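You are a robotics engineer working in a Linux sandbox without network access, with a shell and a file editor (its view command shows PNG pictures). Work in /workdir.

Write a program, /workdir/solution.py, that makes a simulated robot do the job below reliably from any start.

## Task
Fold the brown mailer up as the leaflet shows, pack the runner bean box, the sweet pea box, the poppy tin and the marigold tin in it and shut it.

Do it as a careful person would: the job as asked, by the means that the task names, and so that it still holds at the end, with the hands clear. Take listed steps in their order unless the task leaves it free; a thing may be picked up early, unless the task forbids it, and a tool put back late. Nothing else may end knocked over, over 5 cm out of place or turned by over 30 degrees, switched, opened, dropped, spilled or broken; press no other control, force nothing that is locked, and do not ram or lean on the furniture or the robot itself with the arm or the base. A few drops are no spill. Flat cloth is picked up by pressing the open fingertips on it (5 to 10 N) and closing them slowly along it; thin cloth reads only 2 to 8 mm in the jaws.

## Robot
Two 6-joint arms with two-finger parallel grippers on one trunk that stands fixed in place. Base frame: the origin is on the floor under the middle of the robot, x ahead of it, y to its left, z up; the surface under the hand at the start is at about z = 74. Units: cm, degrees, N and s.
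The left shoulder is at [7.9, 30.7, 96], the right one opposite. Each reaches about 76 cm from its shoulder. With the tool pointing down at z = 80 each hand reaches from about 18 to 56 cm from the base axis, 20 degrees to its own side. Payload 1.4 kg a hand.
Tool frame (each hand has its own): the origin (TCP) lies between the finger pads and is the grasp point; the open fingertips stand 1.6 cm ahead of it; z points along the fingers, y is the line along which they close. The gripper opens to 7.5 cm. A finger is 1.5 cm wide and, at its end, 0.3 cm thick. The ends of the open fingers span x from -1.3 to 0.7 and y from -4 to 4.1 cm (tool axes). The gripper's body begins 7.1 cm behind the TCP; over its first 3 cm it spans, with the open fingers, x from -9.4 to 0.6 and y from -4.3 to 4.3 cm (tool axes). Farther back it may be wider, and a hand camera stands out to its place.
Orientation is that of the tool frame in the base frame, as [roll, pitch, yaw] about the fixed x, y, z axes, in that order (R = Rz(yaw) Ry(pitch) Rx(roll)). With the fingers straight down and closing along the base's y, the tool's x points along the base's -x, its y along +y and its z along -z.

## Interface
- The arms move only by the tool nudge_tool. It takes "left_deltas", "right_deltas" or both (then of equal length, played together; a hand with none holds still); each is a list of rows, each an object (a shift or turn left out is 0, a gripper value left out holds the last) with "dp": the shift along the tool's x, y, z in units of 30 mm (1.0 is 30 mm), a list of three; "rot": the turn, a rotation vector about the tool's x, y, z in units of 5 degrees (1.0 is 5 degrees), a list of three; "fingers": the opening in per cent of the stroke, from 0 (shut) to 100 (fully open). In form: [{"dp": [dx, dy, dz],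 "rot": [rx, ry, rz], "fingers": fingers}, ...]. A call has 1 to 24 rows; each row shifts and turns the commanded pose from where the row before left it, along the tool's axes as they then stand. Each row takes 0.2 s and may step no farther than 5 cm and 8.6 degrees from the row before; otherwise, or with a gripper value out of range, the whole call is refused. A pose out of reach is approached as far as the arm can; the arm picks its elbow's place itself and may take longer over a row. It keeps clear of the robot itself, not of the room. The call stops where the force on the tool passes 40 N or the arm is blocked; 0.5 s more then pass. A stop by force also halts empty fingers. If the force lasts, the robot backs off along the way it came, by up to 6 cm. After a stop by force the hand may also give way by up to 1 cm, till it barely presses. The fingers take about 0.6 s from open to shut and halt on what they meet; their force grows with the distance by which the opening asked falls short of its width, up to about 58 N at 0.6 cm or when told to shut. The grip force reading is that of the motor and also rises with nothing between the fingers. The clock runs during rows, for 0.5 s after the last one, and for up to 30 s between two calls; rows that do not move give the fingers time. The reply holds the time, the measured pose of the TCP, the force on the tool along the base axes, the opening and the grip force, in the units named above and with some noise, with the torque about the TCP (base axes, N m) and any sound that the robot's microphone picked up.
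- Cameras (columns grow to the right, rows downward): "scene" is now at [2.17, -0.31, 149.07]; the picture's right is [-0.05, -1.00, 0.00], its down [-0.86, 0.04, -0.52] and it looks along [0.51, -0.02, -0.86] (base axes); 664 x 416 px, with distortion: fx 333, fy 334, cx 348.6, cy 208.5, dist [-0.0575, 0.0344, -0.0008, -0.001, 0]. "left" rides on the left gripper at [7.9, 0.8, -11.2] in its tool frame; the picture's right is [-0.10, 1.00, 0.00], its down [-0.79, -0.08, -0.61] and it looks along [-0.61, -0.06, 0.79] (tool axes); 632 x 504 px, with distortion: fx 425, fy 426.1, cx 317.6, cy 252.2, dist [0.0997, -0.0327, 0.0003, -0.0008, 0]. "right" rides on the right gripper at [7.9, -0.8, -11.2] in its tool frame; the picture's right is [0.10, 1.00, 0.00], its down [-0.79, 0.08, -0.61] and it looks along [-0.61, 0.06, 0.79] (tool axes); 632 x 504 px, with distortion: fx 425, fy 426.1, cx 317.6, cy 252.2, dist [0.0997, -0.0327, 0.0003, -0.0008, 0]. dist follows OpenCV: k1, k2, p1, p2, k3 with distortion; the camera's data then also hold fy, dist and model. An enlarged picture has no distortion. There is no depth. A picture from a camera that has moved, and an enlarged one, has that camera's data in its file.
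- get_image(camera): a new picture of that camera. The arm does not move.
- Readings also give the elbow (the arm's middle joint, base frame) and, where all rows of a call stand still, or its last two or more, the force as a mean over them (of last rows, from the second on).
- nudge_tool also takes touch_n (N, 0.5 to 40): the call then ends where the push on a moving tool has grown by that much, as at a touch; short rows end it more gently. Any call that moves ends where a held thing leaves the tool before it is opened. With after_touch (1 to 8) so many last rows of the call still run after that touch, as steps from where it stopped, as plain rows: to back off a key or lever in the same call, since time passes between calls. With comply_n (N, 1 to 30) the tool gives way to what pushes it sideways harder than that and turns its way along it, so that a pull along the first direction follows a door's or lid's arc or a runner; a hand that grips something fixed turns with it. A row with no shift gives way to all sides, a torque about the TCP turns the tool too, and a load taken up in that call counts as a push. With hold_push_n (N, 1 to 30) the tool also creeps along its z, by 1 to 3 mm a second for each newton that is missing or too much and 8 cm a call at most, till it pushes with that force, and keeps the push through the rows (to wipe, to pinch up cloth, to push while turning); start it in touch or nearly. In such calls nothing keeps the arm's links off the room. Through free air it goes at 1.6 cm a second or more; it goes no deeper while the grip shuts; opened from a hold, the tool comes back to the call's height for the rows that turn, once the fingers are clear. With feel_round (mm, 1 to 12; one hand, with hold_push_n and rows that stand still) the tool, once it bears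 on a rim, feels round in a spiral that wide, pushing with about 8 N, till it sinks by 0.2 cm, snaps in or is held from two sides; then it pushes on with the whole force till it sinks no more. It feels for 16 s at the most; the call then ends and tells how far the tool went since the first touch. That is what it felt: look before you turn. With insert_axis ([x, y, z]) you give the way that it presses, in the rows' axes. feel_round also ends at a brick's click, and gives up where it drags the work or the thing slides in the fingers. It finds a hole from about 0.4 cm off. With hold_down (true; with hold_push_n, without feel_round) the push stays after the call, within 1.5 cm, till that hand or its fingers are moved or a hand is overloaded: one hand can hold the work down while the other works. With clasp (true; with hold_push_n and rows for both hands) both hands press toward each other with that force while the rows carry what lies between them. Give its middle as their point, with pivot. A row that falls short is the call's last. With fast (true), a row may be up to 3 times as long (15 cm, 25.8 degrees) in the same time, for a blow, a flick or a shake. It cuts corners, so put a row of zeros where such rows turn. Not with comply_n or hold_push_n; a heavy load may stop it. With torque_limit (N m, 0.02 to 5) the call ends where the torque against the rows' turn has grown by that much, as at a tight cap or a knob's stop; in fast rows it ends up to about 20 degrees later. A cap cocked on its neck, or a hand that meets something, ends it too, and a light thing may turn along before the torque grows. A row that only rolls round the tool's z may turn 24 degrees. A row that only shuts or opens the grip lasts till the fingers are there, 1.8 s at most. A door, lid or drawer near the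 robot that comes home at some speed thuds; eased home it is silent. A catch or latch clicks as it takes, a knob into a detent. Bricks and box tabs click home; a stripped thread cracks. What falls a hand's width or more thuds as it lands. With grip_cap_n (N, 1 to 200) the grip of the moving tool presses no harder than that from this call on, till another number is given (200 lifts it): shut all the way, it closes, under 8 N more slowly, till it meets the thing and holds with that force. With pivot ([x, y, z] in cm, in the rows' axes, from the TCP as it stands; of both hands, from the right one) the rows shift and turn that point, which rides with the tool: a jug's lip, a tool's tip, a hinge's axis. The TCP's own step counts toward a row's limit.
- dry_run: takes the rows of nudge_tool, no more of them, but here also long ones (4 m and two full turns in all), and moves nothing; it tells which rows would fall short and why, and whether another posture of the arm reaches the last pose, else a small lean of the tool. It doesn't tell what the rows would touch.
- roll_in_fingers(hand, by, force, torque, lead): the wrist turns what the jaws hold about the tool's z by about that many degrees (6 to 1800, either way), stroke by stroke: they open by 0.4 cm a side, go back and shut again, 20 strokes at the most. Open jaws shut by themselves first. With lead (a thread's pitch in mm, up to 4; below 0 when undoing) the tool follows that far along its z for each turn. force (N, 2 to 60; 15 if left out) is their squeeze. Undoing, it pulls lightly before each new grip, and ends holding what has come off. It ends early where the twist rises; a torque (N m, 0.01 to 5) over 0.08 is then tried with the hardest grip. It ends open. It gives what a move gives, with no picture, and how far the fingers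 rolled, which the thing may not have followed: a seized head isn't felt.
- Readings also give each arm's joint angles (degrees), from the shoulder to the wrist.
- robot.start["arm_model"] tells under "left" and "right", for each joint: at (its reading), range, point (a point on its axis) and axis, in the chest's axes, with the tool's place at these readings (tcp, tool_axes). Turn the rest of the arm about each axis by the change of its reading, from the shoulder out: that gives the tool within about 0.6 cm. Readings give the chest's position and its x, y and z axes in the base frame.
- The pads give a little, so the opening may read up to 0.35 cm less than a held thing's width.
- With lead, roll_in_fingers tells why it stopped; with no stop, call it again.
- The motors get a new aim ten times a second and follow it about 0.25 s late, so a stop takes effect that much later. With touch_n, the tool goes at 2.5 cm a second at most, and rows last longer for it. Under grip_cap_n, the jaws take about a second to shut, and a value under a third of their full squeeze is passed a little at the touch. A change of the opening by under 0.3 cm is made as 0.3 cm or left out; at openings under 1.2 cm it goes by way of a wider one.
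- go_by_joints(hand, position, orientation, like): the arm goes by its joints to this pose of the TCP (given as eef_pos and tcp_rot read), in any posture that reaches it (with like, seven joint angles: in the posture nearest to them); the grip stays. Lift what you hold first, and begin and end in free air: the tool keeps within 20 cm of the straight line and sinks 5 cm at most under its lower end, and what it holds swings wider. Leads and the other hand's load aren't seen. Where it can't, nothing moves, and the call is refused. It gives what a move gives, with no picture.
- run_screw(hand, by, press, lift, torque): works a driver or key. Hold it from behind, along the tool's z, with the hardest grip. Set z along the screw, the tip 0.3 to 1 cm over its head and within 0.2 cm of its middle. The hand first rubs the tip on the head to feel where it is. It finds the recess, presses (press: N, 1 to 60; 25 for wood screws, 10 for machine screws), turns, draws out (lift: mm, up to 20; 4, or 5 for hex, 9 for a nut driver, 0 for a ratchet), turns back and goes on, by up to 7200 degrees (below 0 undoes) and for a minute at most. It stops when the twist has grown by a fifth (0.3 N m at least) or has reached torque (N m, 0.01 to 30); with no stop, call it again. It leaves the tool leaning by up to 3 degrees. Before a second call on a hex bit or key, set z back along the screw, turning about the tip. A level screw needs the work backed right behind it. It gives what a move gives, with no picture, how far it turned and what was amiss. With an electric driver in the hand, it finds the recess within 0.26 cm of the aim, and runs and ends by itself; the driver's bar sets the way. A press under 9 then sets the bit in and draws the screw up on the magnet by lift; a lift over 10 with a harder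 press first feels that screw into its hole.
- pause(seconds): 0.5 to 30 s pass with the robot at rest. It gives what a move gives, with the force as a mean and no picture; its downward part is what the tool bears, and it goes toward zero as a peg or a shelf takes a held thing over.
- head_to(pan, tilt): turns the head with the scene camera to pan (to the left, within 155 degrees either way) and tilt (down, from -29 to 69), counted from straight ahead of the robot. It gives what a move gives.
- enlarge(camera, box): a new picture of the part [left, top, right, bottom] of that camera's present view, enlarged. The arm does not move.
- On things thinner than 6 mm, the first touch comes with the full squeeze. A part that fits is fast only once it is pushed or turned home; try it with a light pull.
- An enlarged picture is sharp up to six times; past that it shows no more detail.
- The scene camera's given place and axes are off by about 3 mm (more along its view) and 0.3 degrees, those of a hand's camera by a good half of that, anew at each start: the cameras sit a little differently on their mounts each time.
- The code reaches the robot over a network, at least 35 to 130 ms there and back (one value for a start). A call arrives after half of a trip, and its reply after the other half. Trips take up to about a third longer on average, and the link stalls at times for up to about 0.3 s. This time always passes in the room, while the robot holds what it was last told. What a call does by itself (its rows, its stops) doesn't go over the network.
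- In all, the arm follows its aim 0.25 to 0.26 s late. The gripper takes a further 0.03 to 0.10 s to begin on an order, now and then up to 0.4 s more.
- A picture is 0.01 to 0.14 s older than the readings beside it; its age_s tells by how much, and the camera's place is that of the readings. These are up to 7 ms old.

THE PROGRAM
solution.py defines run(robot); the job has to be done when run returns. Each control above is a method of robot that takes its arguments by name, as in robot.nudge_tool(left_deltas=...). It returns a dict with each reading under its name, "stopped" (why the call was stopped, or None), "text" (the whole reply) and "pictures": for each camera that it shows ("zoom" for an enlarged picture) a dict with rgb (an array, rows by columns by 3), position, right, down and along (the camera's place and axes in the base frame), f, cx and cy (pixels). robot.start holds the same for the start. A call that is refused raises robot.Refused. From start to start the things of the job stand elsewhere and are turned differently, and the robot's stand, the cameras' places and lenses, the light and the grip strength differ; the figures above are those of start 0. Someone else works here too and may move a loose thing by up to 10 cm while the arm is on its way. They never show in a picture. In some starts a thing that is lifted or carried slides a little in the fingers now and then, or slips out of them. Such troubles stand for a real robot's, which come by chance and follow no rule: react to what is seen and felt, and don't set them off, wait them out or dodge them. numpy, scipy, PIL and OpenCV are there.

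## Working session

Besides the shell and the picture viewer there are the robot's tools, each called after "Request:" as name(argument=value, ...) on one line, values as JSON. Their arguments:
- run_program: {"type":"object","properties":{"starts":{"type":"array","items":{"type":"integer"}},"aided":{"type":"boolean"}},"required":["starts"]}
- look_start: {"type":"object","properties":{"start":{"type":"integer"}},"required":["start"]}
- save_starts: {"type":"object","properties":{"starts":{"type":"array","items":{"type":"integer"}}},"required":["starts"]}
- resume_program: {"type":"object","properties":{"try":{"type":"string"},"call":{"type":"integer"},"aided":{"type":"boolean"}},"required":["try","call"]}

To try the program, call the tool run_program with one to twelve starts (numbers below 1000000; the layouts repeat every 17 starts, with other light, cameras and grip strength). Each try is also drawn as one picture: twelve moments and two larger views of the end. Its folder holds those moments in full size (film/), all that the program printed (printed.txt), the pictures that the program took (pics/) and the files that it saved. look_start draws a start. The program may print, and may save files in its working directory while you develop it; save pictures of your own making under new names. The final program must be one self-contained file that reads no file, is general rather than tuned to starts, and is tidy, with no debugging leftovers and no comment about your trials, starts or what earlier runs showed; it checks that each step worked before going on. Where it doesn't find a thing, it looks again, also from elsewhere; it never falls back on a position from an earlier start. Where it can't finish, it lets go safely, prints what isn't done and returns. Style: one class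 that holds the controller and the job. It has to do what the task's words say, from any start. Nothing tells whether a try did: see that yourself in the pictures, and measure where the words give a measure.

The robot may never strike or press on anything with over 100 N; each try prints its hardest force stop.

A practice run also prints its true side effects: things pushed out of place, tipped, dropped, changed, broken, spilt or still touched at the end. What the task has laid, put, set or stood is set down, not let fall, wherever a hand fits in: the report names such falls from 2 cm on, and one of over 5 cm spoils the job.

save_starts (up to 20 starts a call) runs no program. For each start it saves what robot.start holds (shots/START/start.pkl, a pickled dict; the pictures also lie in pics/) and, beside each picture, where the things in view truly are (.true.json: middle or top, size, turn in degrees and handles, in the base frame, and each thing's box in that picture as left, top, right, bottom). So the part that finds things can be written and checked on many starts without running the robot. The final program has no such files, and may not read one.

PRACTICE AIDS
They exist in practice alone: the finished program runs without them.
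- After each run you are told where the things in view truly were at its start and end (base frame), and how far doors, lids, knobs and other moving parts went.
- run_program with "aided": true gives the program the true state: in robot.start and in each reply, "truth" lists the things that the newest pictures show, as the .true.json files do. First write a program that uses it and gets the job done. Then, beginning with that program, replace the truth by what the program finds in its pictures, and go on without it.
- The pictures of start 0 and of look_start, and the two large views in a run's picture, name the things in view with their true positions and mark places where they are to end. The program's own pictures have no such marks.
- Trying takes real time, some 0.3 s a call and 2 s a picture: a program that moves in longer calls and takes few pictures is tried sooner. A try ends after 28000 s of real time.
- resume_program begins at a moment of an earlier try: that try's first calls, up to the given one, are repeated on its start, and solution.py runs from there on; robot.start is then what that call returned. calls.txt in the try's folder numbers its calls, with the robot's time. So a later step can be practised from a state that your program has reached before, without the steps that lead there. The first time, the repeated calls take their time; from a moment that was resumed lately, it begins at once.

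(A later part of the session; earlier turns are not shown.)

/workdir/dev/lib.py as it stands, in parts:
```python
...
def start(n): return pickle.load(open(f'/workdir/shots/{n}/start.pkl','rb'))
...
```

```bash
cd /workdir && cat src/b_motion.py
```

```text
class MailerJob:
    """The controller of the two arms, and the job."""

    def __init__(self, robot):
        self.robot = robot
        self.reply = robot.start
        self.chain, self.camera_seat = {}, {}
        for hand in HANDS:
            model = robot.start["arm_model"][hand]
            chest = np.array(robot.start["chest position"])
            self.chain[hand] = dict(
                at=np.array(model["at"])[JOINTS], range=np.array(model["range"])[JOINTS],
                point=np.array(model["point"])[JOINTS] + chest,
                axis=np.array([unit(model["axis"][j]) for j in JOINTS]),
                tcp=model["tcp"] + chest,
                axes=Rotation.from_matrix(np.transpose(model["tool_axes"])).as_matrix())
            tcp, axes = self.reading(hand)
            position, view = camera_pose(robot.start["pictures"][hand])
            self.camera_seat[hand] = axes.T @ (position - tcp), axes.T @ view
        self.lens = {hand: robot.start["pictures"][hand] for hand in HANDS}
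        self.cast = {camera: colour_cast(picture) for camera, picture in robot.start["pictures"].items()}
        self.errors = {hand: ERROR_MEAN.copy() for hand in HANDS}
        self.command = {hand: self.reading(hand) for hand in HANDS}
        self.aim = {hand: Waypoint(*self.tip(hand)) for hand in HANDS}
        self.astray = False  # whether a cut move has left the commanded poses unknown
        self.clicks = 0
        self.scene_fix = np.zeros(3), np.eye(3)
        self.origin, self.axes, self.angles = None, None, dict.fromkeys(PANELS, 0.0)
        self.seen = None  # the mailer's state at the last look
        self.locked = []  # the hands on whose sides the walls are locked
        self.overview, self.top, self.leaflet = None, None, None
        self.middle = 0.0  # y of the place where the work is done
        self.packs = {}  # those on the table
        self.packed = {}  # those in the mailer: u of the middle, w of the top
        self.failed_grasps = []  # waypoints, since a pack was last held

    # ----- Kinematics -----

    def forward(self, hand, angles):
        """TCP, tool axes, and the joints' points and axes, by the nominal model."""
        chain = self.chain[hand]
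        rotation, shift = np.eye(3), np.zeros(3)
        points, axes = [], []
        for point, axis, angle in zip(chain["point"], chain["axis"], angles - chain["at"]):
            points.append(rotation @ point + shift)
            axes.append(rotation @ axis)
            rotation = rotation @ turn(axis, angle)
            shift = points[-1] - rotation @ point
        return (rotation @ chain["tcp"] + shift, rotation @ chain["axes"],
                np.array(points), np.array(axes))

    def inverse(self, hand, tcp, axes, guess=None):
        """Joint angles for a pose, and by how many degrees they stay within their ranges."""
        chain = self.chain[hand]
        angles = EASY_POSTURE if guess is None else guess
        for _ in range(40):
            now, now_axes, points, joint_axes = self.forward(hand, angles)
            miss = np.r_[tcp - now, 15 * cv2.Rodrigues(axes @ now_axes.T)[0].ravel()]
            if np.linalg.norm(miss) < 0.01:
                low, high = chain["range"].T
                return angles, min(np.min(angles - low), np.min(high - angles))
            jacobian = np.vstack([np.cross(joint_axes, now - points).T, 15 * joint_axes.T])
            step = np.degrees(np.linalg.solve(jacobian.T @ jacobian + (0.3 + miss @ miss) * np.eye(6),
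                                              jacobian.T @ miss))
            angles = angles + step * min(1, 25 / np.abs(step).max())
            angles[2] = max(angles[2], 1)
        return angles, -10 * np.linalg.norm(miss)

    def gravity_torques(self, hand, angles):
        tcp, axes, points, joint_axes = self.forward(hand, angles)
        centres = np.vstack([points[0], (points[1:4] + points[2:5]) / 2,
                             tcp + axes @ (-4.4, 0, -16.6), tcp + axes @ (-4, 0, -8.5)])
        moments = [LINK_MASS[j:] @ (centres[j:] - points[j]) for j in range(6)]
        return 0.0981 * np.sum(np.cross(moments, -Z) * joint_axes, axis=1)

    def true_pose(self, hand, angles, errors=None, torques=None):
        """Where the TCP truly is at these joint readings."""
        errors = self.errors[hand] if errors is None else errors
        torques = self.gravity_torques(hand, angles) if torques is None else torques
        sag = np.r_[0, errors[18:], 0] * torques + WRIST_PLAY * np.tanh(torques / 0.05)
        tcp, axes, points, _ = self.forward(hand, angles + errors[:6] + sag)
        mount = turn(errors[9:12])
        return points[0] + errors[6:9] + mount @ (tcp - points[0]), mount @ axes

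    def true_camera(self, hand, tcp, axes, errors=None):
        errors = self.errors[hand] if errors is None else errors
        position, view = self.camera_seat[hand]
        return tcp + axes @ (position + errors[12:15]), axes @ turn(errors[15:18]) @ view

    def reading(self, hand):
        return (np.array(self.reply[hand + "_eef_pos"]),
                Rotation.from_euler("xyz", self.reply[hand + "_tcp_rot"], degrees=True).as_matrix())

    def joints(self, hand, pose=None):
        """Joint angles at a pose as it is read (the present one by default)."""
        guess = np.array(self.reply[hand + "_joint angles"])[JOINTS]
        return self.inverse(hand, *(pose or self.reading(hand)), guess)[0]

    def tip(self, hand, pose=None):
        """True place of the fingertips' middle, and the true tool axes."""
        tcp, axes = self.true_pose(hand, self.joints(hand, pose))
        return tcp + axes @ TIP, axes

    def jacobian(self, hand, angles):
        """How the tip moves with the joints, in m per radian."""
        tcp, axes, points, joint_axes = self.forward(hand, angles)
        return np.cross(joint_axes, tcp + axes @ TIP - points).T / 100

    def order_for(self, hand, tip, axes, push, angles):
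        """The pose to command so that the tip truly gets there and pushes with that force.

        Where the wrist would bend or the elbow stretch too far, the hand leans as much as it must,
        and where the commanded pose would meet the stand, it pushes less.
        """
        for _ in range(15):
            read, read_axes, _, joint_axes = self.forward(hand, angles)
            tcp, true_axes = self.true_pose(hand, angles)
            order = tip - axes @ TIP + read - tcp, read_axes @ true_axes.T @ axes
            before, solved = angles, self.inverse(hand, *order, angles)[0]
            if solved[2] > ELBOW_BEND / 2:
                angles = solved
            lean = (0.6 * (solved[3] - np.clip(solved[3], -WRIST_BEND, WRIST_BEND))
                    + 0.12 * max(ELBOW_BEND - solved[2], 0))
            if abs(lean) > 0.4:
                axes = turn(joint_axes[3], -np.clip(lean, -4, 4)) @ axes
            elif np.abs(angles - before).max() < 1:
                break
        if push.any():
            give = np.degrees(push @ self.jacobian(hand, angles) / STIFFNESS)
            limits = self.chain[hand]["range"] + (1.5, -1.5)
            for part in np.linspace(1, 0.3, 15):
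                order = self.forward(hand, np.clip(angles + part * give, *limits.T))[:2]
                if off_stand(order[0] + (hand_hull(0) + TIP) @ order[1].T).min() > 0.6:
                    break
        return order, angles

    # ----- Motion -----

    def rows_through(self, ways, step, swing):
        """Cut the hands' waypoints into rows that they play together, slowing down toward the table."""
        rows = {hand: [] for hand in ways}
        last = {hand: self.aim[hand] for hand in ways}
        for k in range(max(len(way) for way in ways.values())):
            legs, count = {}, 1
            for hand, way in ways.items():
                start, goal = last[hand], Waypoint(*way[min(k, len(way) - 1)])
                last[hand] = goal = goal._replace(
                    tip=start.tip if goal.tip is None else np.array(goal.tip, float),
                    axes=start.axes if goal.axes is None else goal.axes)
                spin = turn_of(start.axes.T @ goal.axes)
                legs[hand] = start, goal, spin
                count = max(count, int(np.linalg.norm(goal.tip - start.tip) / step + 0.999),
                            int(np.linalg.norm(goal.push - start.push) / 3 + 0.999),
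                            int(np.linalg.norm(spin) / swing + 0.999))
            part = 0
            while part < 1:
                stride = 1 / count
                for start, goal, _ in legs.values():
                    sink = max(start.tip[2] - goal.tip[2], 1e-6)
                    stride = min(stride, max(0.4 * (start.tip[2] - part * sink - TABLE), 0.6) / sink)
                part = part + stride if part + stride < 0.999 else 1
                for hand, (start, goal, spin) in legs.items():
                    opening = goal.opening
                    if opening is not None and start.opening is not None:
                        opening = start.opening + part * (opening - start.opening)
                    rows[hand].append(Waypoint(
                        start.tip + part * (goal.tip - start.tip), start.axes @ turn(spin, part),
                        opening, start.push + part * (goal.push - start.push)))
        return rows

    def move(self, ways, step=4.0, swing=8.0, carrying=False, **options):
        """Play waypoints for one hand or both. False if the move was cut short.

        Card that snaps away from the fingers stops a call; unless carrying, the move goes on.
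        """
        rows = self.rows_through(ways, step, swing)
        total = len(next(iter(rows.values())))
        for first in range(0, total, 24):
            deltas = {hand + "_deltas": self.deltas(hand, rows[hand][first:first + 24])
                      for hand in rows}
            self.reply = self.robot.nudge_tool(**deltas, **options)
            self.trace(deltas)
            text = self.reply["text"]
            self.clicks += "".join(re.findall("heard:.*", text)).count("click")
            if self.reply["stopped"] or "out of reach" in text:
                aims, self.astray = dict(self.aim), True
                for hand in HANDS:
                    self.command[hand] = self.reading(hand)
                    self.aim[hand] = Waypoint(*self.tip(hand))
                slipped = re.search(r"row (\d+).*held thing left", text)
                if carrying or not slipped:
                    return False
                done = first + int(slipped[1]) - 1
                rest = {hand: rows[hand][done:] if hand in rows else [aims[hand]] for hand in HANDS}
                return self.move(rest, step, swing, **options)
        return True

    def go(self, ways, **options):
        """A move that has to run to its end."""
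        if not self.move(ways, **options):
            raise Interrupted("a move was cut short")

    def deltas(self, hand, rows):
        """The rows as steps from the commanded pose."""
        angles, steps = self.joints(hand, self.command[hand]), []
        for row in rows:
            (last, last_axes), aim = self.command[hand], self.aim[hand]
            shift, spin = np.zeros(3), np.zeros(3)
            if not all(np.allclose(row[k], aim[k]) for k in (0, 1, 3)):
                (order, axes), angles = self.order_for(hand, row.tip, row.axes, row.push, angles)
                shift, spin = last_axes.T @ (order - last), turn_of(last_axes.T @ axes)
                shift *= min(1, 4.9 / max(np.linalg.norm(shift), 1e-9))
                spin *= min(1, 8.5 / max(np.linalg.norm(spin), 1e-9))
            steps.append({"dp": (shift / 3).tolist(), "rot": (spin / 5).tolist()})
            if row.opening is not None:
                steps[-1]["fingers"] = float(np.clip(row.opening / 7.5 * 100, 0, 100))
            self.command[hand] = last + last_axes @ shift, last_axes @ turn(spin)
            self.aim[hand] = row if row.opening is not None else row._replace(opening=aim.opening)
        return steps

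    def lag(self, hand):
        """How far the tip stays from its aim: the push that it gives, as by a spring."""
        return self.tip(hand)[0] - self.aim[hand][0]

    def gap(self, hand):
        return self.reply[hand + "_finger_gap"]

    def arm_balls(self, hand, angles, opening):
        """Centres and radii of balls that cover the hand, the wrist and the forearm."""
        tcp, axes, points, _ = self.forward(hand, angles + self.errors[hand][:6])
        finger = FINGER_BALLS + (0, opening / 2, 0, 0)
        balls = np.vstack([finger, finger * (1, -1, 1, 1), HAND_BALLS])
        centres = tcp + (balls[:, :3] + TIP) @ axes.T
        motor = points[4] + 0.6 * (points[4] - tcp - axes @ (-4.4, 0, -16.6))
        return (np.vstack([centres, motor, (motor + points[3]) / 2, np.linspace(points[3], points[2], 6)[:3]]),
                np.r_[balls[:, 3], 4, 4.2, 4.2, 4.2, 4.2])

    def card_points(self):
        """Points that cover the mailer as it now stands."""
        return self.origin + np.vstack([panel_points(PANELS[name].corners) @ rotation[:, :2].T + shift
                                        for name, (rotation, shift) in folded(self.angles).items()]) @ self.axes.T

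    def obstacles(self, hand):
        """Points on the mailer, on the packs and round the other arm."""
        points = [self.card_points()] + [pack.foot + pack.size * (a, b, 1) @ pack.axes.T
                                         for pack in self.packs.values() for a, b in product((-0.5, 0, 0.5), repeat=2)]
        other = OTHER[hand]
        centres, radii = self.arm_balls(other, self.joints(other), self.gap(other))
        points += [centres + (radii[:, None] + 1) * way for way in (X, -X, Y, -Y, Z, -Z)]
        return KDTree(np.vstack(points))

    def clearance(self, hand, angles, opening, obstacles):
        """How far the arm stays from the things, the table, the stand and what is beside the table."""
        centres, radii = self.arm_balls(hand, angles, opening)
        _, y, z = centres.T
        distances = (obstacles.query(centres)[0], z - TABLE, 1 - depth_in(self.leaflet, centres), off_stand(centres),
                     6 + y - self.top[:, 1].min(), 6 + self.top[:, 1].max() - y)
        return np.min(distances - radii)

    def route(self, hand, first, last, opening):
        """Joint angles on a way between two postures that gives the obstacles a wide berth."""
        def leg(a, b):
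            return np.linspace(a, b, int(np.abs((b - a) * (1.5, 1.5, 1.5, 1, 1, 0.7)).max() / 7) + 2)[1:]

        if self.origin is None:
            return leg(first, last)
        obstacles, rng = self.obstacles(hand), np.random.default_rng(0)
        ends = [self.clearance(hand, angles, opening, obstacles) for angles in (first, last)]
        low, high = (self.chain[hand]["range"] + (8, -8)).T
        best, least = None, np.inf
        for spread in np.r_[0, np.linspace(3, 22, 250)]:
            via = first + rng.uniform(0.15, 0.85, 6 if spread else 1) * (last - first)
            via = np.clip(via + spread * rng.normal(size=6), low, high)
            path = np.vstack([leg(first, via), leg(via, last)])
            cost = 0.01 * len(path)
            for k, angles in enumerate(path[:-1]):
                wanted = min(3.5, ends[0] + 0.5 * k, ends[1] + 0.5 * (len(path) - 2 - k))
                cost += max(wanted - self.clearance(hand, angles, opening, obstacles), 0) ** 2
                if cost > least:
                    break
            if cost < least:
                best, least = path, cost
                if cost < 0.01 * len(path) + 0.1:
                    break
        self.dev_route(hand, spread, best, least, ends)
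        return best

    def way_to(self, hand, tip, axes, opening=None):
        """Waypoints that take a free hand to a pose by its joints, never below both its ends."""
        last = self.order_for(hand, tip, axes, np.zeros(3), EASY_POSTURE)[1]
        path = self.route(hand, self.joints(hand, self.command[hand]), last, max(self.gap(hand), opening or 0))
        floor, way = min(self.aim[hand].tip[2], tip[2]), []
        for angles in path[:-1]:
            tcp, turned = self.true_pose(hand, angles)
            way.append(Waypoint(np.maximum(tcp + turned @ TIP, (-np.inf, -np.inf, floor)), turned, opening))
        return way + [Waypoint(tip, axes, opening)]

    def park(self):
        """Draw the hands up and take them out of the scene camera's view."""
        places = {hand: vec(26, -46 * SIDE[hand], 96) for hand in HANDS}
        for _ in range(3):
            ways = {hand: [(np.r_[aim.tip[:2], TABLE + 7], None)]
                    for hand, aim in self.aim.items() if aim.tip[2] < TABLE + 5}
            if ways:
                self.move(ways)
            ways = {hand: self.way_to(hand, place, DOWN) for hand, place in places.items()
                    if np.linalg.norm(self.aim[hand].tip - place) > 2}
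            if not ways or self.move(ways, step=4.8):
                break
            self.let_go()
        for hand in HANDS if self.astray else ():
            with suppress(self.robot.Refused):
                self.reply = self.robot.go_by_joints(
                    hand=hand, position=(places[hand] + Z).tolist(), orientation=[180, 0, 180])
                self.command[hand] = places[hand] + Z, DOWN
                self.aim[hand] = Waypoint(*self.tip(hand, self.command[hand]))
        self.astray = False

    def let_go(self):
        """Open the fingers that hold something, and draw both hands back the way that they point."""
        ways = {}
        for hand in HANDS:
            (tip, axes), gap = self.tip(hand), self.gap(hand)
            opening = 0 if gap < 0.1 else 2.5 if gap < 0.6 else 7.5
            ways[hand] = [(tip, axes, opening)] * 3 + [(tip - 9 * axes[:, 2] + Z, axes)]
        self.move(ways, step=1.5, grip_cap_n=200)

    def at(self, u, v, w=0.0):
        """A point given in the mailer's axes."""
        return self.origin + self.axes @ vec(u, v, w)
```

```bash
cd /workdir && cat src/z_dev.py dev/b.sh dev/e35.py dev/e79.py dev/e80.py; ls runs/141_start379 runs/141_start379/film
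```

```text
    # ----- development only -----
    calls = 0
    clicks = 0
    astray = False
    shots = 0
    truth = None
    def log(self, *a):
        with open('log.txt', 'a') as f: print('[%.0f/%d]' % (self.reply['time'], getattr(self.robot, 'n', 0)), *a, file=f)
    def dev_set(self, **k): self.__dict__.update(k)
    def dev_route(self, hand, spread, best, least, ends):
        if least > 3: self.log('route', hand, round(spread), len(best), round(least, 1), np.round(ends, 1))
    def dev_inside(self, name, shown, opening):
        t = (self.truth or {}).get(name)
        self.log('in', name, 'area %.1f u %.1f' % (shown.sum() / 16, opening[shown, 0].sum() / max(shown.sum(), 1)), *(['true', (self.axes.T @ (t['centre'] - self.origin)).round(1), t['yaw'], t['tilt']] if t else []))
    def dev_look(self, picture, guesses, loose, found, misfit):
        import pickle
        ab = lambda k: ''.join(w[0] for w in k.split()) if ' ' in k else k
        self.shots += 1; d = dict(pic=picture, guesses=[tuple(g) for g in guesses], found=tuple(found), top=self.top, leaflet=self.leaflet, locked=list(self.locked)); err = ''
        if 'brown mailer' in (self.truth or {}):
            m = self.truth['brown mailer']; n = self.robot.n; A = self.truth_angles(n); d.update(truth=m, angles=A)
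            e = found.axes.T @ (found.origin - m['centre'])
            err = '| err %.1f %.1f/%.0f ' % (*e[:2], wrap(turn_of(found.axes)[2] - m['yaw'])) + ' '.join('%s:%.0f' % (ab(k), a) for k, a in A.items() if abs(a - found.angles[k]) > 5) + (' tilt %s' % m['tilt'] if m['tilt'] else '')
        pickle.dump(d, open('view%02d.pkl' % self.shots, 'wb'))
        skip = [h + ' ' + p for h in self.locked for p in LOCKED_SIDE]
        self.log('LOOK%d' % self.shots, '%.1f %.1f/%.0f' % (*found.origin[:2], turn_of(found.axes)[2]), ' '.join('%s:%.0f' % (ab(k), a) for k, a in found.angles.items() if abs(a) > 5 and k not in skip), 'mis %.3f' % misfit, err)
    def trace(self, deltas):
        self.note(self.reply)
        extra=[l[:110] for l in self.reply['text'].split('\n') if not l.startswith(('time','left_','right_','chest','head','left joints','right joints')) and 'as much as was asked' not in l and 'stops so far' not in l and 'heard: click' not in l]
        if extra: self.log('!!', extra); open('stops.txt','a').write('call %d\n%s\n%s\n' % (self.robot.n, self.reply['text'], {h: (a.tip, a.axes[:,2], a.push) for h, a in self.aim.items()}))
    def note(self, r):
        if self.truth is None: self.truth = {}
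        for t in r.get('truth', []): self.truth[t['name'].replace('brown mailer ', '')] = dict(t, when=self.robot.n)
    def true_angles(self):
        return {''.join(w[0] for w in k.split()): round(t['now']) for k, t in self.truth.items() if 'now' in t and abs(t['now']) > 1.5 and t['when'] >= self.robot.n - 1 and not (k.split()[0] in self.locked and 'wing' not in k) and not (self.locked and k in ('front wall', 'back wall'))}
    def show(self, tag, *hands):
        m = self.truth.get('brown mailer', {})
        self.log(tag, *['%s uvw %s lag %s' % (h[0], (self.axes.T @ (self.tip(h)[0] - self.origin)).round(1), (self.axes.T @ self.lag(h)).round(1)) for h in hands], str(self.true_angles()).replace("'", ''), self.where())
    def st(self, tag, *hands):
        self.log(tag,str(self.true_angles()).replace("'",'').replace(': ',':').replace(', ',' '),*['%s(%.1f %.1f %.1f) F(%.0f %.0f %.0f)'%(h[0],*(self.axes.T@(self.tip(h)[0]-self.origin)),*(self.axes.T@self.reply[h+'_ft_force'])) for h in hands],self.where())
    def sl(self, tag, h):
        A=self.truth_angles(); self.log(tag,'gap %.2f grip %.0f'%(self.gap(h),self.reply[h+'_gripper_force']),'o%.1f t%.1f i%.1f f%.0f b%.0f'%tuple(A.get(k,-1) for k in (h+' outer',h+' top',h+' inner','front','back')),'(%.1f %.1f %.1f) Fz %.0f'%(*(self.axes.T@(self.tip(h)[0]-self.origin)),self.reply[h+'_ft_force'][2]),'CLICK'*self.clicks)
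    def sync(self):
        m=self.truth['brown mailer']; self.origin=vec(*m['centre'][:2],TABLE); self.axes=turn(Z,m['yaw']); self.angles=self.truth_angles()
    def truth_angles(self, since=0):
        N={'front wall':'front','back wall':'back','tuck flap':'flap'}
        return {N.get(k,k).replace('lid wing','wing').replace('wall top','top').replace(' wall',''):t['now'] for k,t in self.truth.items() if 'now' in t and t['when'] >= since}
    def where(self):
        if 'brown mailer' not in self.truth: return ''
        m = self.truth['brown mailer']; d = self.axes.T @ (m['centre'] - self.origin)
        return 'box %.1f %.1f %.1f/%.0f%s' % (*d, wrap(m['yaw'] - turn_of(self.axes)[2]), ' tilt %s' % m['tilt'] if m['tilt'] else '')
    def snap(self, name, where=(0, 3, 3), r=16):
        if isinstance(where, str):
            p = self.hand_view(where)
        else:
            p = self.scene([self.at(*where)], r)
        self.shots += 1; cv2.imwrite('s%02d_%s.png' % (self.shots, name), p['rgb'][:, :, ::-1]); return p
    def save(self, name):
        import pickle, os
        d = {k: v for k, v in self.__dict__.items() if k != 'robot'}; d['aim'] = {h: tuple(a) for h, a in self.aim.items()}; d['packs'] = {k: tuple(p) for k, p in self.packs.items()}; d['seen'] = tuple(self.seen)
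        pickle.dump((d, self.robot.n), open(name + '.ck', 'wb')); self.log('CHECKPOINT', name, os.path.basename(os.getcwd()), 'call', self.robot.n)
    @classmethod
    def load(cls, robot, path):
        import pickle
        d, n = pickle.load(open('/workdir/runs/' + path + '.ck', 'rb')); j = cls.__new__(cls); j.__dict__.update(d); j.robot = Spy(robot, j); j.robot.n = n; j.aim = {h: Waypoint(*a) for h, a in j.aim.items()}; j.packs = {k: Pack(*p) for k, p in d.get('packs', {}).items()}; j.seen = State(*d['seen']) if 'seen' in d else None; return j
    @classmethod
    def fresh(cls, robot):
        j = cls(robot); j.robot = Spy(robot, j); j.note(robot.start); return j

class Spy:
    def __init__(s, r, j): s.r = r; s.n = 0; s.j = j; s.start = r.start; s.Refused = r.Refused
    def __getattr__(s, k):
        def f(**kw):
            out = getattr(s.r, k)(**kw); s.n += 1; s.j.note(out); return out
        return f
np.set_printoptions(precision=2, suppress=True, linewidth=220)
#!/bin/bash
cd /workdir; cat src/[a-y]_*.py src/z_dev.py dev/x1.py "$@" > solution.py; python3 -m py_compile solution.py && python3 -c "exec(open('solution.py').read())"
@guarded
def run(robot):
    chain(MailerJob.fresh(robot))
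@guarded
def run(robot):
    j=MailerJob.load(robot,'136_start350/side1')
    j.reply=robot.start; j.truth={}; j.note(robot.start)
    for h in HANDS:
        place=vec(26,-46*SIDE[h],96); j.aim[h]=Waypoint(place,DOWN,0); j.command[h]=j.order_for(h,place,DOWN,np.zeros(3),EASY_POSTURE)[0]
        j.log(h,'lag',j.lag(h).round(2),turn_of(j.tip(h)[1]@DOWN.T).round(1))
    j.look()
    j.do_side('left')
@guarded
def run(robot):
    j=MailerJob.load(robot,'136_start350/side1')
    j.reply=robot.start; j.truth={}; j.note(robot.start)
    for h in HANDS:
        place=vec(26,-46*SIDE[h],96); j.aim[h]=Waypoint(place,DOWN,0); j.command[h]=j.order_for(h,place,DOWN,np.zeros(3),EASY_POSTURE)[0]
    j.look()
    for f in (22,21,20,22,23,24,20,21,26,20,24,28):
        h='right'
        try:
            axes=j.tool(-30*SIDE[h],27); inside=j.at(-1,-0.7,1.6)
            j.go({h:j.way_to(h,inside-10*axes[:,2],axes,0)+[(inside,axes)]+j.pinning(-1,-0.7,axes,f)})
            j.st('PIN %d d %.1f dj %s'%(f,np.linalg.norm(j.command[h][0]-j.reading(h)[0]),(j.joints(h,j.command[h])-j.joints(h)).round(1)),h); j.unpin(h)
        except Interrupted:
            j.log('PIN',f,'BLOCKED'); j.let_go()
        j.look()
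        if not j.is_facing(1): j.drag(); j.look()
runs/141_start379:
calls.txt
film
film.png
pics
printed.txt
solution.py

runs/141_start379/film:
00_0s.png
01_12s.png
02_45s.png
03_69s.png
04_94s.png
05_129s.png
06_163s.png
07_284s.png
08_382s.png
09_492s.png
10_689s.png
11_743s.png
```

```bash
cd /workdir && cat > solution.py <<'E'
def run(robot):
    print(robot.start["text"][:1500])
    print([(t["name"], t.get("centre"), t.get("yaw"), t.get("tilt")) for t in robot.start.get("truth", []) if "now" not in t])
    robot.get_image(camera="scene")
    r = robot.enlarge(camera="scene", box=[150, 100, 550, 350])
    robot.get_image(camera="left")
    print([(t["name"], t.get("centre"), t.get("yaw"), t.get("tilt")) for t in r.get("truth", []) if "now" not in t])
E
```

```text
(no output)
```

Request:
resume_program(try="141_start379", call=286, aided=true)

```text
start 379: the program ran to its end; ended at 693 s after 3 calls; force stops 0; side effects: none; picture: runs/142_start379/film.png
truly, at the start (base frame, cm): brown mailer middle [44.4, 10.1, 74.1], turned -32.0 degrees; runner bean box middle [50.3, 44.9, 75.0], turned 175.0 degrees; brown mailer inside top [44.6, 10.5, 74.3], turned -32.0 degrees; sweet pea box middle [34.1, 42.3, 74.9], turned -149.0 degrees; poppy tin middle [52.3, -28.1, 74.8], turned 91.0 degrees; marigold tin middle [51.0, -16.0, 74.8], turned 45.0 degrees; brown mailer left inner wall middle [28.1, 20.6, 74.1], turned to 0.0 degrees (shut 90.0, open 0.0); brown mailer left wall top middle [30.7, 18.9, 74.1], turned to 0.0 degrees (shut 90.0, open 0.0); brown mailer left outer wall middle [33.5, 17.1, 74.1], turned to -0.0 degrees (shut 90.0, open 0.0); brown mailer left back ear middle [38.6, 23.8, 74.1], turned to 0.0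 degrees (shut 90.0, open 0.0); brown mailer left lid wing middle [44.2, 30.5, 74.1], turned to 0.0 degrees (shut 90.0, open 0.0); brown mailer left front ear middle [29.6, 9.6, 74.1], turned to -0.0 degrees (shut 90.0, open 0.0); brown mailer back wall middle [49.0, 17.4, 74.1], turned to -0.0 degrees (shut 90.0, open 0.0); brown mailer lid middle [53.5, 24.4, 74.1], turned to -0.0 degrees (shut 90.0, open 0.0); brown mailer front wall middle [39.9, 3.0, 74.1], turned to 0.0 degrees (shut 90.0, open 0.0); brown mailer tuck flap middle [57.8, 31.2, 74.1], turned to -0.0 degrees (shut 90.0, open 0.0)
truly, at the end (base frame, cm): brown mailer middle [40.7, 3.6, 74.1], turned -86.0 degrees; runner bean box middle [40.6, 7.1, 75.3], turned -176.0 degrees; brown mailer inside top [41.1, 3.6, 74.3], turned -86.0 degrees; sweet pea box middle [37.5, 37.8, 74.9], turned -137.0 degrees; poppy tin middle [37.7, -43.2, 74.8], turned -23.0 degrees; marigold tin middle [51.7, -43.2, 74.8], turned -16.0 degrees; brown mailer left lid wing middle [45.9, 15.0, 85.5], turned to 0.1 degrees (shut 90.0, open 0.0); brown mailer left wall top middle [40.1, 13.3, 80.0], turned to 83.2 degrees (shut 90.0, open 0.0); brown mailer left outer wall middle [40.1, 13.7, 77.1], turned to 89.5 degrees (shut 90.0, open 0.0); brown mailer left inner wall middle [40.1, 13.0, 77.2], turned to 96.1 degrees (shut 90.0, open 0.0); brown mailer lid middle [46.6, 4.0, 85.4], turned to -1.0 degrees (shut 90.0, open 0.0); brown mailer back wall middle [46.4, 3.9, 77.1], turned to 89.3 degrees (shut 90.0, open 0.0); brown mailer front wall middle [35.0, 3.2, 77.0], turned to 89.4 degrees (shut 90.0, open 0.0); brown mailer tuck flap middle [46.8, 4.0, 93.5], turned to 0.7 degrees (shut 90.0, open 0.0); brown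 mailer right inner wall middle [41.3, -5.8, 77.2], turned to 95.6 degrees (shut 90.0, open 0.0); brown mailer right wall top middle [41.3, -6.2, 80.0], turned to 83.6 degrees (shut 90.0, open 0.0)
truly, parts that move: brown mailer left inner wall turns from 90 (shut) to 0 (open) degrees: 0 at the start, 0 to 105.8 on the way, 96.1 at the end; brown mailer left wall top turns from 90 (shut) to 0 (open) degrees: 0 at the start, 0 to 98.7 on the way, 83.2 at the end; brown mailer left outer wall turns from 90 (shut) to 0 (open) degrees: -0 at the start, -0 to 90.4 on the way, 89.5 at the end; brown mailer left back ear turns from 90 (shut) to 0 (open) degrees: 0 at the start, -18.6 to 148.9 on the way, 89.5 at the end; brown mailer left lid wing turns from 90 (shut) to 0 (open) degrees: 0 at the start, 0 to 1.1 on the way, 0.1 at the end; brown mailer left front ear turns from 90 (shut) to 0 (open) degrees: -0 at the start, -12.2 to 155.4 on the way, 89.5 at the end; brown mailer back wall turns from 90 (shut) to 0 (open) degrees: -0 at the start, -0 to 144.3 on the way, 89.3 at the end; brown mailer lid turns from 90 (shut) to 0 (open) degrees: -0 at the start, -1 to 1.6 on the way, -1 at the end
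time: 692.6
left_eef_pos: [41.16, 29.83, 82.72]
left_tcp_rot: [-175.9, 37.7, -158.3]
left_ft_force: [1.4, -0.7, -0.5]
left_moment: [-0.03, 0.05, 0.02]
left_finger_gap: 2.81
left_gripper_force: 0.0
left_joint angles: [3.1, 8.9, 0.0, 139.0, -4.5, 101.1, 19.8]
left_elbow: [12.09, 29.69, 122.09]
right_eef_pos: [26.13, -46.03, 97.0]
right_tcp_rot: [180.0, 0.5, -179.7]
right_ft_force: [0.5, -1.0, -0.2]
right_moment: [-0.01, 0.01, -0.02]
right_finger_gap: 0.0
right_gripper_force: 36.3
right_joint angles: [-33.3, 4.2, 0.0, 102.4, 73.0, 89.7, -33.5]
right_elbow: [9.31, -32.22, 122.29]
left joints allow a turn about the tool's z of: [140.0, -100.0]
chest position: [-0.01, 0.01, 95.99]
chest axes: [[1.0, 0.0, 0.0], [0.0, 1.0, 0.0], [0.0, 0.0, 1.0]]
head pan, tilt: [-0.1, 62.1]
stopped in row 6 (left hand): the held thing left the tool; the commanded pose is now the measured one
[('brown mailer', [40.7, 3.6, 74.1], -86.0, 0), ('runner bean box', [40.6, 7.1, 75.3], -176.0, 0), ('brown mailer inside', None, -86.0, None), ('sweet pea box', [37.5, 37.8, 74.9], -137.0, 0), ('poppy tin', [37.7, -43.2, 74.8], -23.0, 0), ('marigold tin', [51.7, -43.2, 74.8], -16.0, 0)]
[('brown mailer', [40.7, 3.6, 74.1], -86.0, 0), ('runner bean box', [40.6, 7.1, 75.3], -176.0, 0), ('brown mailer inside', None, -86.0, None), ('sweet pea box', [37.5, 37.8, 74.9], -137.0, 0), ('poppy tin', [37.7, -43.2, 74.8], -23.0, 0), ('marigold tin', [51.7, -43.2, 74.8], -16.0, 0)]
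```

Request:
resume_program(try="141_start379", call=307, aided=true)

```text
start 379: the program ran to its end; ended at 718 s after 3 calls; force stops 0; side effects: seed pea is still touched; picture: runs/143_start379/film.png
truly, at the start (base frame, cm): brown mailer middle [44.4, 10.1, 74.1], turned -32.0 degrees; runner bean box middle [50.3, 44.9, 75.0], turned 175.0 degrees; brown mailer inside top [44.6, 10.5, 74.3], turned -32.0 degrees; sweet pea box middle [34.1, 42.3, 74.9], turned -149.0 degrees; poppy tin middle [52.3, -28.1, 74.8], turned 91.0 degrees; marigold tin middle [51.0, -16.0, 74.8], turned 45.0 degrees; brown mailer left inner wall middle [28.1, 20.6, 74.1], turned to 0.0 degrees (shut 90.0, open 0.0); brown mailer left wall top middle [30.7, 18.9, 74.1], turned to 0.0 degrees (shut 90.0, open 0.0); brown mailer left outer wall middle [33.5, 17.1, 74.1], turned to -0.0 degrees (shut 90.0, open 0.0); brown mailer left back ear middle [38.6, 23.8, 74.1], turned to 0.0 degrees (shut 90.0, open 0.0); brown mailer left lid wing middle [44.2, 30.5, 74.1], turned to 0.0 degrees (shut 90.0, open 0.0); brown mailer left front ear middle [29.6, 9.6, 74.1], turned to -0.0 degrees (shut 90.0, open 0.0); brown mailer back wall middle [49.0, 17.4, 74.1], turned to -0.0 degrees (shut 90.0, open 0.0); brown mailer lid middle [53.5, 24.4, 74.1], turned to -0.0 degrees (shut 90.0, open 0.0); brown mailer front wall middle [39.9, 3.0, 74.1], turned to 0.0 degrees (shut 90.0, open 0.0); brown mailer tuck flap middle [57.8, 31.2, 74.1], turned to -0.0 degrees (shut 90.0, open 0.0)
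truly, at the end (base frame, cm): brown mailer middle [40.7, 3.6, 74.1], turned -86.0 degrees; runner bean box middle [40.6, 7.1, 75.3], turned -176.0 degrees; sweet pea box middle [41.3, 0.3, 77.2], turned -177.0 degrees; poppy tin middle [37.7, -43.2, 74.8], turned -23.0 degrees; marigold tin middle [51.7, -43.2, 74.8], turned -16.0 degrees; brown mailer front wall middle [35.0, 3.2, 77.0], turned to 89.4 degrees (shut 90.0, open 0.0); brown mailer right inner wall middle [41.3, -5.8, 77.2], turned to 95.6 degrees (shut 90.0, open 0.0); brown mailer right wall top middle [41.3, -6.2, 80.0], turned to 83.6 degrees (shut 90.0, open 0.0); brown mailer right front ear middle [38.2, -6.4, 76.9], turned to 89.5 degrees (shut 90.0, open 0.0); brown mailer right outer wall middle [41.4, -6.5, 77.1], turned to 89.5 degrees (shut 90.0, open 0.0); brown mailer back wall middle [46.4, 3.9, 77.1], turned to 89.3 degrees (shut 90.0, open 0.0); brown mailer lid middle [46.6, 4.0, 85.4], turned to -1.0 degrees (shut 90.0, open 0.0); brown mailer left inner wall middle [40.1, 13.0, 77.2], turned to 96.1 degrees (shut 90.0, open 0.0); brown mailer right lid wing middle [47.3, -7.1, 85.5], turned to 0.3 degrees (shut 90.0, open 0.0); brown mailer left wall top middle [40.1, 13.3, 80.0], turned to 83.2 degrees (shut 90.0, open 0.0); brown mailer left outer wall middle [40.1, 13.7, 77.1], turned to 89.5 degrees (shut 90.0, open 0.0)
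truly, parts that move: brown mailer left inner wall turns from 90 (shut) to 0 (open) degrees: 0 at the start, 0 to 96.1 on the way, 96.1 at the end; brown mailer left wall top turns from 90 (shut) to 0 (open) degrees: 0 at the start, 0 to 83.2 on the way, 83.2 at the end; brown mailer left outer wall turns from 90 (shut) to 0 (open) degrees: -0 at the start, -0 to 89.5 on the way, 89.5 at the end; brown mailer left back ear turns from 90 (shut) to 0 (open) degrees: 0 at the start, 0 to 0 on the way, 0 at the end; brown mailer left lid wing turns from 90 (shut) to 0 (open) degrees: 0 at the start, 0 to 0.1 on the way, 0.1 at the end; brown mailer left front ear turns from 90 (shut) to 0 (open) degrees: -0 at the start, -0 to -0 on the way, -0 at the end; brown mailer back wall turns from 90 (shut) to 0 (open) degrees: -0 at the start, -0 to 89.3 on the way, 89.3 at the end; brown mailer lid turns from 90 (shut) to 0 (open) degrees: -0 at the start, -1 to -0 on the way, -1 at the end
time: 718.1
left_eef_pos: [39.75, -0.21, 78.27]
left_tcp_rot: [-179.9, 30.0, -177.7]
left_ft_force: [-1.3, 1.7, 1.1]
left_moment: [0.02, 0.06, -0.05]
left_finger_gap: 4.7
left_gripper_force: 10.5
left_joint angles: [46.1, 39.8, 0.0, 99.1, 20.1, 111.9, 44.3]
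left_elbow: [19.09, 16.39, 116.29]
right_eef_pos: [26.11, -46.01, 96.99]
right_tcp_rot: [180.0, 0.3, -179.7]
right_ft_force: [0.1, -0.8, -0.4]
right_moment: [-0.01, 0.01, -0.02]
right_finger_gap: 0.0
right_gripper_force: 36.3
right_joint angles: [-33.2, 4.3, 0.0, 102.4, 73.1, 89.8, -33.5]
right_elbow: [9.31, -32.22, 122.29]
left joints allow a turn about the tool's z of: [170.0, -70.0]
chest position: [-0.01, 0.01, 95.99]
chest axes: [[1.0, 0.0, 0.0], [0.0, 1.0, 0.0], [0.0, 0.0, 1.0]]
head pan, tilt: [-0.1, 62.1]
[('brown mailer', [40.7, 3.6, 74.1], -86.0, 0), ('runner bean box', [40.6, 7.1, 75.3], -176.0, 0), ('brown mailer inside', None, -86.0, None), ('sweet pea box', [41.3, 0.3, 77.2], -177.0, 0), ('poppy tin', [37.7, -43.2, 74.8], -23.0, 0), ('marigold tin', [51.7, -43.2, 74.8], -16.0, 0)]
[('brown mailer', [40.7, 3.6, 74.1], -86.0, 0), ('runner bean box', [40.6, 7.1, 75.3], -176.0, 0), ('sweet pea box', [41.3, 0.3, 77.2], -177.0, 0), ('poppy tin', [37.7, -43.2, 74.8], -23.0, 0), ('marigold tin', [51.7, -43.2, 74.8], -16.0, 0)]
```

Request:
resume_program(try="141_start379", call=309, aided=true)

```text
start 379: the program ran to its end; ended at 721 s after 3 calls; force stops 0; side effects: none; picture: runs/144_start379/film.png
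truly, at the start (base frame, cm): brown mailer middle [44.4, 10.1, 74.1], turned -32.0 degrees; runner bean box middle [50.3, 44.9, 75.0], turned 175.0 degrees; brown mailer inside top [44.6, 10.5, 74.3], turned -32.0 degrees; sweet pea box middle [34.1, 42.3, 74.9], turned -149.0 degrees; poppy tin middle [52.3, -28.1, 74.8], turned 91.0 degrees; marigold tin middle [51.0, -16.0, 74.8], turned 45.0 degrees; brown mailer left inner wall middle [28.1, 20.6, 74.1], turned to 0.0 degrees (shut 90.0, open 0.0); brown mailer left wall top middle [30.7, 18.9, 74.1], turned to 0.0 degrees (shut 90.0, open 0.0); brown mailer left outer wall middle [33.5, 17.1, 74.1], turned to -0.0 degrees (shut 90.0, open 0.0); brown mailer left back ear middle [38.6, 23.8, 74.1], turned to 0.0 degrees (shut 90.0, open 0.0); brown mailer left lid wing middle [44.2, 30.5, 74.1], turned to 0.0 degrees (shut 90.0, open 0.0); brown mailer left front ear middle [29.6, 9.6, 74.1], turned to -0.0 degrees (shut 90.0, open 0.0); brown mailer back wall middle [49.0, 17.4, 74.1], turned to -0.0 degrees (shut 90.0, open 0.0); brown mailer lid middle [53.5, 24.4, 74.1], turned to -0.0 degrees (shut 90.0, open 0.0); brown mailer front wall middle [39.9, 3.0, 74.1], turned to 0.0 degrees (shut 90.0, open 0.0); brown mailer tuck flap middle [57.8, 31.2, 74.1], turned to -0.0 degrees (shut 90.0, open 0.0)
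truly, at the end (base frame, cm): brown mailer middle [40.7, 3.6, 74.1], turned -86.0 degrees; runner bean box middle [40.6, 7.1, 75.3], turned -176.0 degrees; sweet pea box middle [41.0, 0.5, 75.2], turned -176.0 degrees; poppy tin middle [37.7, -43.2, 74.8], turned -23.0 degrees; marigold tin middle [51.7, -43.2, 74.8], turned -16.0 degrees; brown mailer front wall middle [35.0, 3.2, 77.0], turned to 89.4 degrees (shut 90.0, open 0.0); brown mailer right inner wall middle [41.3, -5.8, 77.2], turned to 95.6 degrees (shut 90.0, open 0.0); brown mailer right front ear middle [38.2, -6.4, 76.9], turned to 89.5 degrees (shut 90.0, open 0.0); brown mailer right outer wall middle [41.4, -6.5, 77.1], turned to 89.5 degrees (shut 90.0, open 0.0); brown mailer back wall middle [46.4, 4.0, 77.1], turned to 89.3 degrees (shut 90.0, open 0.0); brown mailer right wall top middle [41.3, -6.2, 80.0], turned to 83.6 degrees (shut 90.0, open 0.0); brown mailer lid middle [46.6, 4.0, 85.4], turned to -1.0 degrees (shut 90.0, open 0.0); brown mailer left inner wall middle [40.1, 13.0, 77.2], turned to 96.1 degrees (shut 90.0, open 0.0); brown mailer left outer wall middle [40.1, 13.7, 77.1], turned to 89.5 degrees (shut 90.0, open 0.0); brown mailer left wall top middle [40.1, 13.3, 80.0], turned to 83.2 degrees (shut 90.0, open 0.0); brown mailer right lid wing middle [47.3, -7.1, 85.5], turned to 0.3 degrees (shut 90.0, open 0.0)
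truly, parts that move: brown mailer left inner wall turns from 90 (shut) to 0 (open) degrees: 0 at the start, 0 to 96.1 on the way, 96.1 at the end; brown mailer left wall top turns from 90 (shut) to 0 (open) degrees: 0 at the start, 0 to 83.2 on the way, 83.2 at the end; brown mailer left outer wall turns from 90 (shut) to 0 (open) degrees: -0 at the start, -0 to 89.5 on the way, 89.5 at the end; brown mailer left back ear turns from 90 (shut) to 0 (open) degrees: 0 at the start, 0 to 0 on the way, 0 at the end; brown mailer left lid wing turns from 90 (shut) to 0 (open) degrees: 0 at the start, 0 to 0 on the way, 0 at the end; brown mailer left front ear turns from 90 (shut) to 0 (open) degrees: -0 at the start, -0 to -0 on the way, -0 at the end; brown mailer back wall turns from 90 (shut) to 0 (open) degrees: -0 at the start, -0 to 89.3 on the way, 89.3 at the end; brown mailer lid turns from 90 (shut) to 0 (open) degrees: -0 at the start, -1 to -0 on the way, -1 at the end
time: 720.9
left_eef_pos: [39.43, 0.15, 76.23]
left_tcp_rot: [179.7, 29.2, -177.8]
left_ft_force: [-0.4, -0.1, 0.7]
left_mean force: [-0.28, -0.07, 0.65]
left_moment: [0.01, -0.02, -0.01]
left_finger_gap: 5.6
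left_gripper_force: 0.1
left_joint angles: [45.9, 42.0, 0.0, 100.4, 17.4, 111.5, 44.3]
left_elbow: [19.7, 15.9, 115.6]
right_eef_pos: [26.13, -45.98, 96.97]
right_tcp_rot: [180.0, 0.3, -179.7]
right_ft_force: [-0.4, 0.7, -0.7]
right_mean force: [-0.26, 0.23, -0.35]
right_moment: [-0.02, -0.02, -0.01]
right_finger_gap: 0.0
right_gripper_force: 36.2
right_joint angles: [-33.2, 4.3, 0.0, 102.4, 73.1, 89.8, -33.5]
right_elbow: [9.3, -32.2, 122.29]
left joints allow a turn about the tool's z of: [170.0, -70.0]
chest position: [-0.01, 0.01, 95.99]
chest axes: [[1.0, 0.0, 0.0], [0.0, 1.0, 0.0], [0.0, 0.0, 1.0]]
head pan, tilt: [-0.1, 62.1]
[('brown mailer', [40.7, 3.6, 74.1], -86.0, 0), ('runner bean box', [40.6, 7.1, 75.3], -176.0, 0), ('brown mailer inside', None, -86.0, None), ('sweet pea box', [41.0, 0.5, 75.2], -176.0, 0), ('poppy tin', [37.7, -43.2, 74.8], -23.0, 0), ('marigold tin', [51.7, -43.2, 74.8], -16.0, 0)]
[('brown mailer', [40.7, 3.6, 74.1], -86.0, 0), ('runner bean box', [40.6, 7.1, 75.3], -176.0, 0), ('sweet pea box', [41.0, 0.5, 75.2], -176.0, 0), ('poppy tin', [37.7, -43.2, 74.8], -23.0, 0), ('marigold tin', [51.7, -43.2, 74.8], -16.0, 0), ('mailer leaflet', [80.7, 1.7, 87.3], -89.0, 0)]
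```

Request:
resume_program(try="141_start379", call=312, aided=true)

```text
start 379: the program ran to its end; ended at 725 s after 3 calls; force stops 0; side effects: none; picture: runs/145_start379/film.png
truly, at the start (base frame, cm): brown mailer middle [44.4, 10.1, 74.1], turned -32.0 degrees; runner bean box middle [50.3, 44.9, 75.0], turned 175.0 degrees; brown mailer inside top [44.6, 10.5, 74.3], turned -32.0 degrees; sweet pea box middle [34.1, 42.3, 74.9], turned -149.0 degrees; poppy tin middle [52.3, -28.1, 74.8], turned 91.0 degrees; marigold tin middle [51.0, -16.0, 74.8], turned 45.0 degrees; brown mailer left inner wall middle [28.1, 20.6, 74.1], turned to 0.0 degrees (shut 90.0, open 0.0); brown mailer left wall top middle [30.7, 18.9, 74.1], turned to 0.0 degrees (shut 90.0, open 0.0); brown mailer left outer wall middle [33.5, 17.1, 74.1], turned to -0.0 degrees (shut 90.0, open 0.0); brown mailer left back ear middle [38.6, 23.8, 74.1], turned to 0.0 degrees (shut 90.0, open 0.0); brown mailer left lid wing middle [44.2, 30.5, 74.1], turned to 0.0 degrees (shut 90.0, open 0.0); brown mailer left front ear middle [29.6, 9.6, 74.1], turned to -0.0 degrees (shut 90.0, open 0.0); brown mailer back wall middle [49.0, 17.4, 74.1], turned to -0.0 degrees (shut 90.0, open 0.0); brown mailer lid middle [53.5, 24.4, 74.1], turned to -0.0 degrees (shut 90.0, open 0.0); brown mailer front wall middle [39.9, 3.0, 74.1], turned to 0.0 degrees (shut 90.0, open 0.0); brown mailer tuck flap middle [57.8, 31.2, 74.1], turned to -0.0 degrees (shut 90.0, open 0.0)
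truly, at the end (base frame, cm): brown mailer middle [40.7, 3.6, 74.1], turned -86.0 degrees; runner bean box middle [40.6, 7.1, 75.3], turned -176.0 degrees; brown mailer inside top [41.1, 3.6, 74.3], turned -86.0 degrees; sweet pea box middle [40.9, 0.7, 75.2], turned -178.0 degrees; poppy tin middle [37.7, -43.2, 74.8], turned -23.0 degrees; marigold tin middle [51.7, -43.2, 74.8], turned -16.0 degrees; brown mailer lid middle [46.6, 4.0, 85.4], turned to -1.0 degrees (shut 90.0, open 0.0); brown mailer tuck flap middle [46.8, 4.0, 93.5], turned to 0.7 degrees (shut 90.0, open 0.0); brown mailer right wall top middle [41.3, -6.2, 80.0], turned to 83.6 degrees (shut 90.0, open 0.0); brown mailer right lid wing middle [47.3, -7.1, 85.5], turned to 0.3 degrees (shut 90.0, open 0.0); brown mailer front wall middle [35.0, 3.2, 77.0], turned to 89.4 degrees (shut 90.0, open 0.0); brown mailer right inner wall middle [41.3, -5.8, 77.2], turned to 95.6 degrees (shut 90.0, open 0.0); brown mailer right outer wall middle [41.4, -6.5, 77.1], turned to 89.5 degrees (shut 90.0, open 0.0); brown mailer back wall middle [46.4, 4.0, 77.1], turned to 89.3 degrees (shut 90.0, open 0.0); brown mailer left wall top middle [40.1, 13.3, 80.0], turned to 83.2 degrees (shut 90.0, open 0.0); brown mailer left lid wing middle [45.9, 15.0, 85.5], turned to 0.1 degrees (shut 90.0, open 0.0)
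truly, parts that move: brown mailer left inner wall turns from 90 (shut) to 0 (open) degrees: 0 at the start, 0 to 96.1 on the way, 96.1 at the end; brown mailer left wall top turns from 90 (shut) to 0 (open) degrees: 0 at the start, 0 to 83.2 on the way, 83.2 at the end; brown mailer left outer wall turns from 90 (shut) to 0 (open) degrees: -0 at the start, -0 to 89.5 on the way, 89.5 at the end; brown mailer left back ear turns from 90 (shut) to 0 (open) degrees: 0 at the start, 0 to 0 on the way, 0 at the end; brown mailer left lid wing turns from 90 (shut) to 0 (open) degrees: 0 at the start, 0 to 0.1 on the way, 0.1 at the end; brown mailer left front ear turns from 90 (shut) to 0 (open) degrees: -0 at the start, -0 to -0 on the way, -0 at the end; brown mailer back wall turns from 90 (shut) to 0 (open) degrees: -0 at the start, -0 to 89.3 on the way, 89.3 at the end; brown mailer lid turns from 90 (shut) to 0 (open) degrees: -0 at the start, -1 to -0 on the way, -1 at the end
time: 725.0
left_eef_pos: [38.21, -0.13, 88.88]
left_tcp_rot: [179.6, 29.4, -177.9]
left_ft_force: [1.1, -1.0, -1.5]
left_moment: [-0.08, -0.03, -0.04]
left_finger_gap: 7.5
left_gripper_force: 0.0
left_joint angles: [47.5, 28.1, 0.0, 91.3, 40.8, 112.2, 45.7]
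left_elbow: [15.79, 19.39, 119.29]
right_eef_pos: [26.12, -46.0, 96.99]
right_tcp_rot: [180.0, 0.3, -179.7]
right_ft_force: [0.1, -0.8, -0.4]
right_moment: [-0.01, 0.02, -0.02]
right_finger_gap: 0.0
right_gripper_force: 36.3
right_joint angles: [-33.2, 4.3, 0.0, 102.4, 73.1, 89.8, -33.5]
right_elbow: [9.31, -32.22, 122.29]
left joints allow a turn about the tool's z of: [170.0, -70.0]
chest position: [-0.01, 0.01, 95.99]
chest axes: [[1.0, 0.0, 0.0], [0.0, 1.0, 0.0], [0.0, 0.0, 1.0]]
head pan, tilt: [-0.1, 62.1]
[('brown mailer', [40.7, 3.6, 74.1], -86.0, 0), ('runner bean box', [40.6, 7.1, 75.3], -176.0, 0), ('brown mailer inside', None, -86.0, None), ('sweet pea box', [40.9, 0.7, 75.2], -178.0, 0), ('poppy tin', [37.7, -43.2, 74.8], -23.0, 0), ('marigold tin', [51.7, -43.2, 74.8], -16.0, 0)]
[('brown mailer', [40.7, 3.6, 74.1], -86.0, 0), ('runner bean box', [40.6, 7.1, 75.3], -176.0, 0), ('brown mailer inside', None, -86.0, None), ('sweet pea box', [40.9, 0.7, 75.2], -178.0, 0), ('poppy tin', [37.7, -43.2, 74.8], -23.0, 0), ('marigold tin', [51.7, -43.2, 74.8], -16.0, 0)]
```

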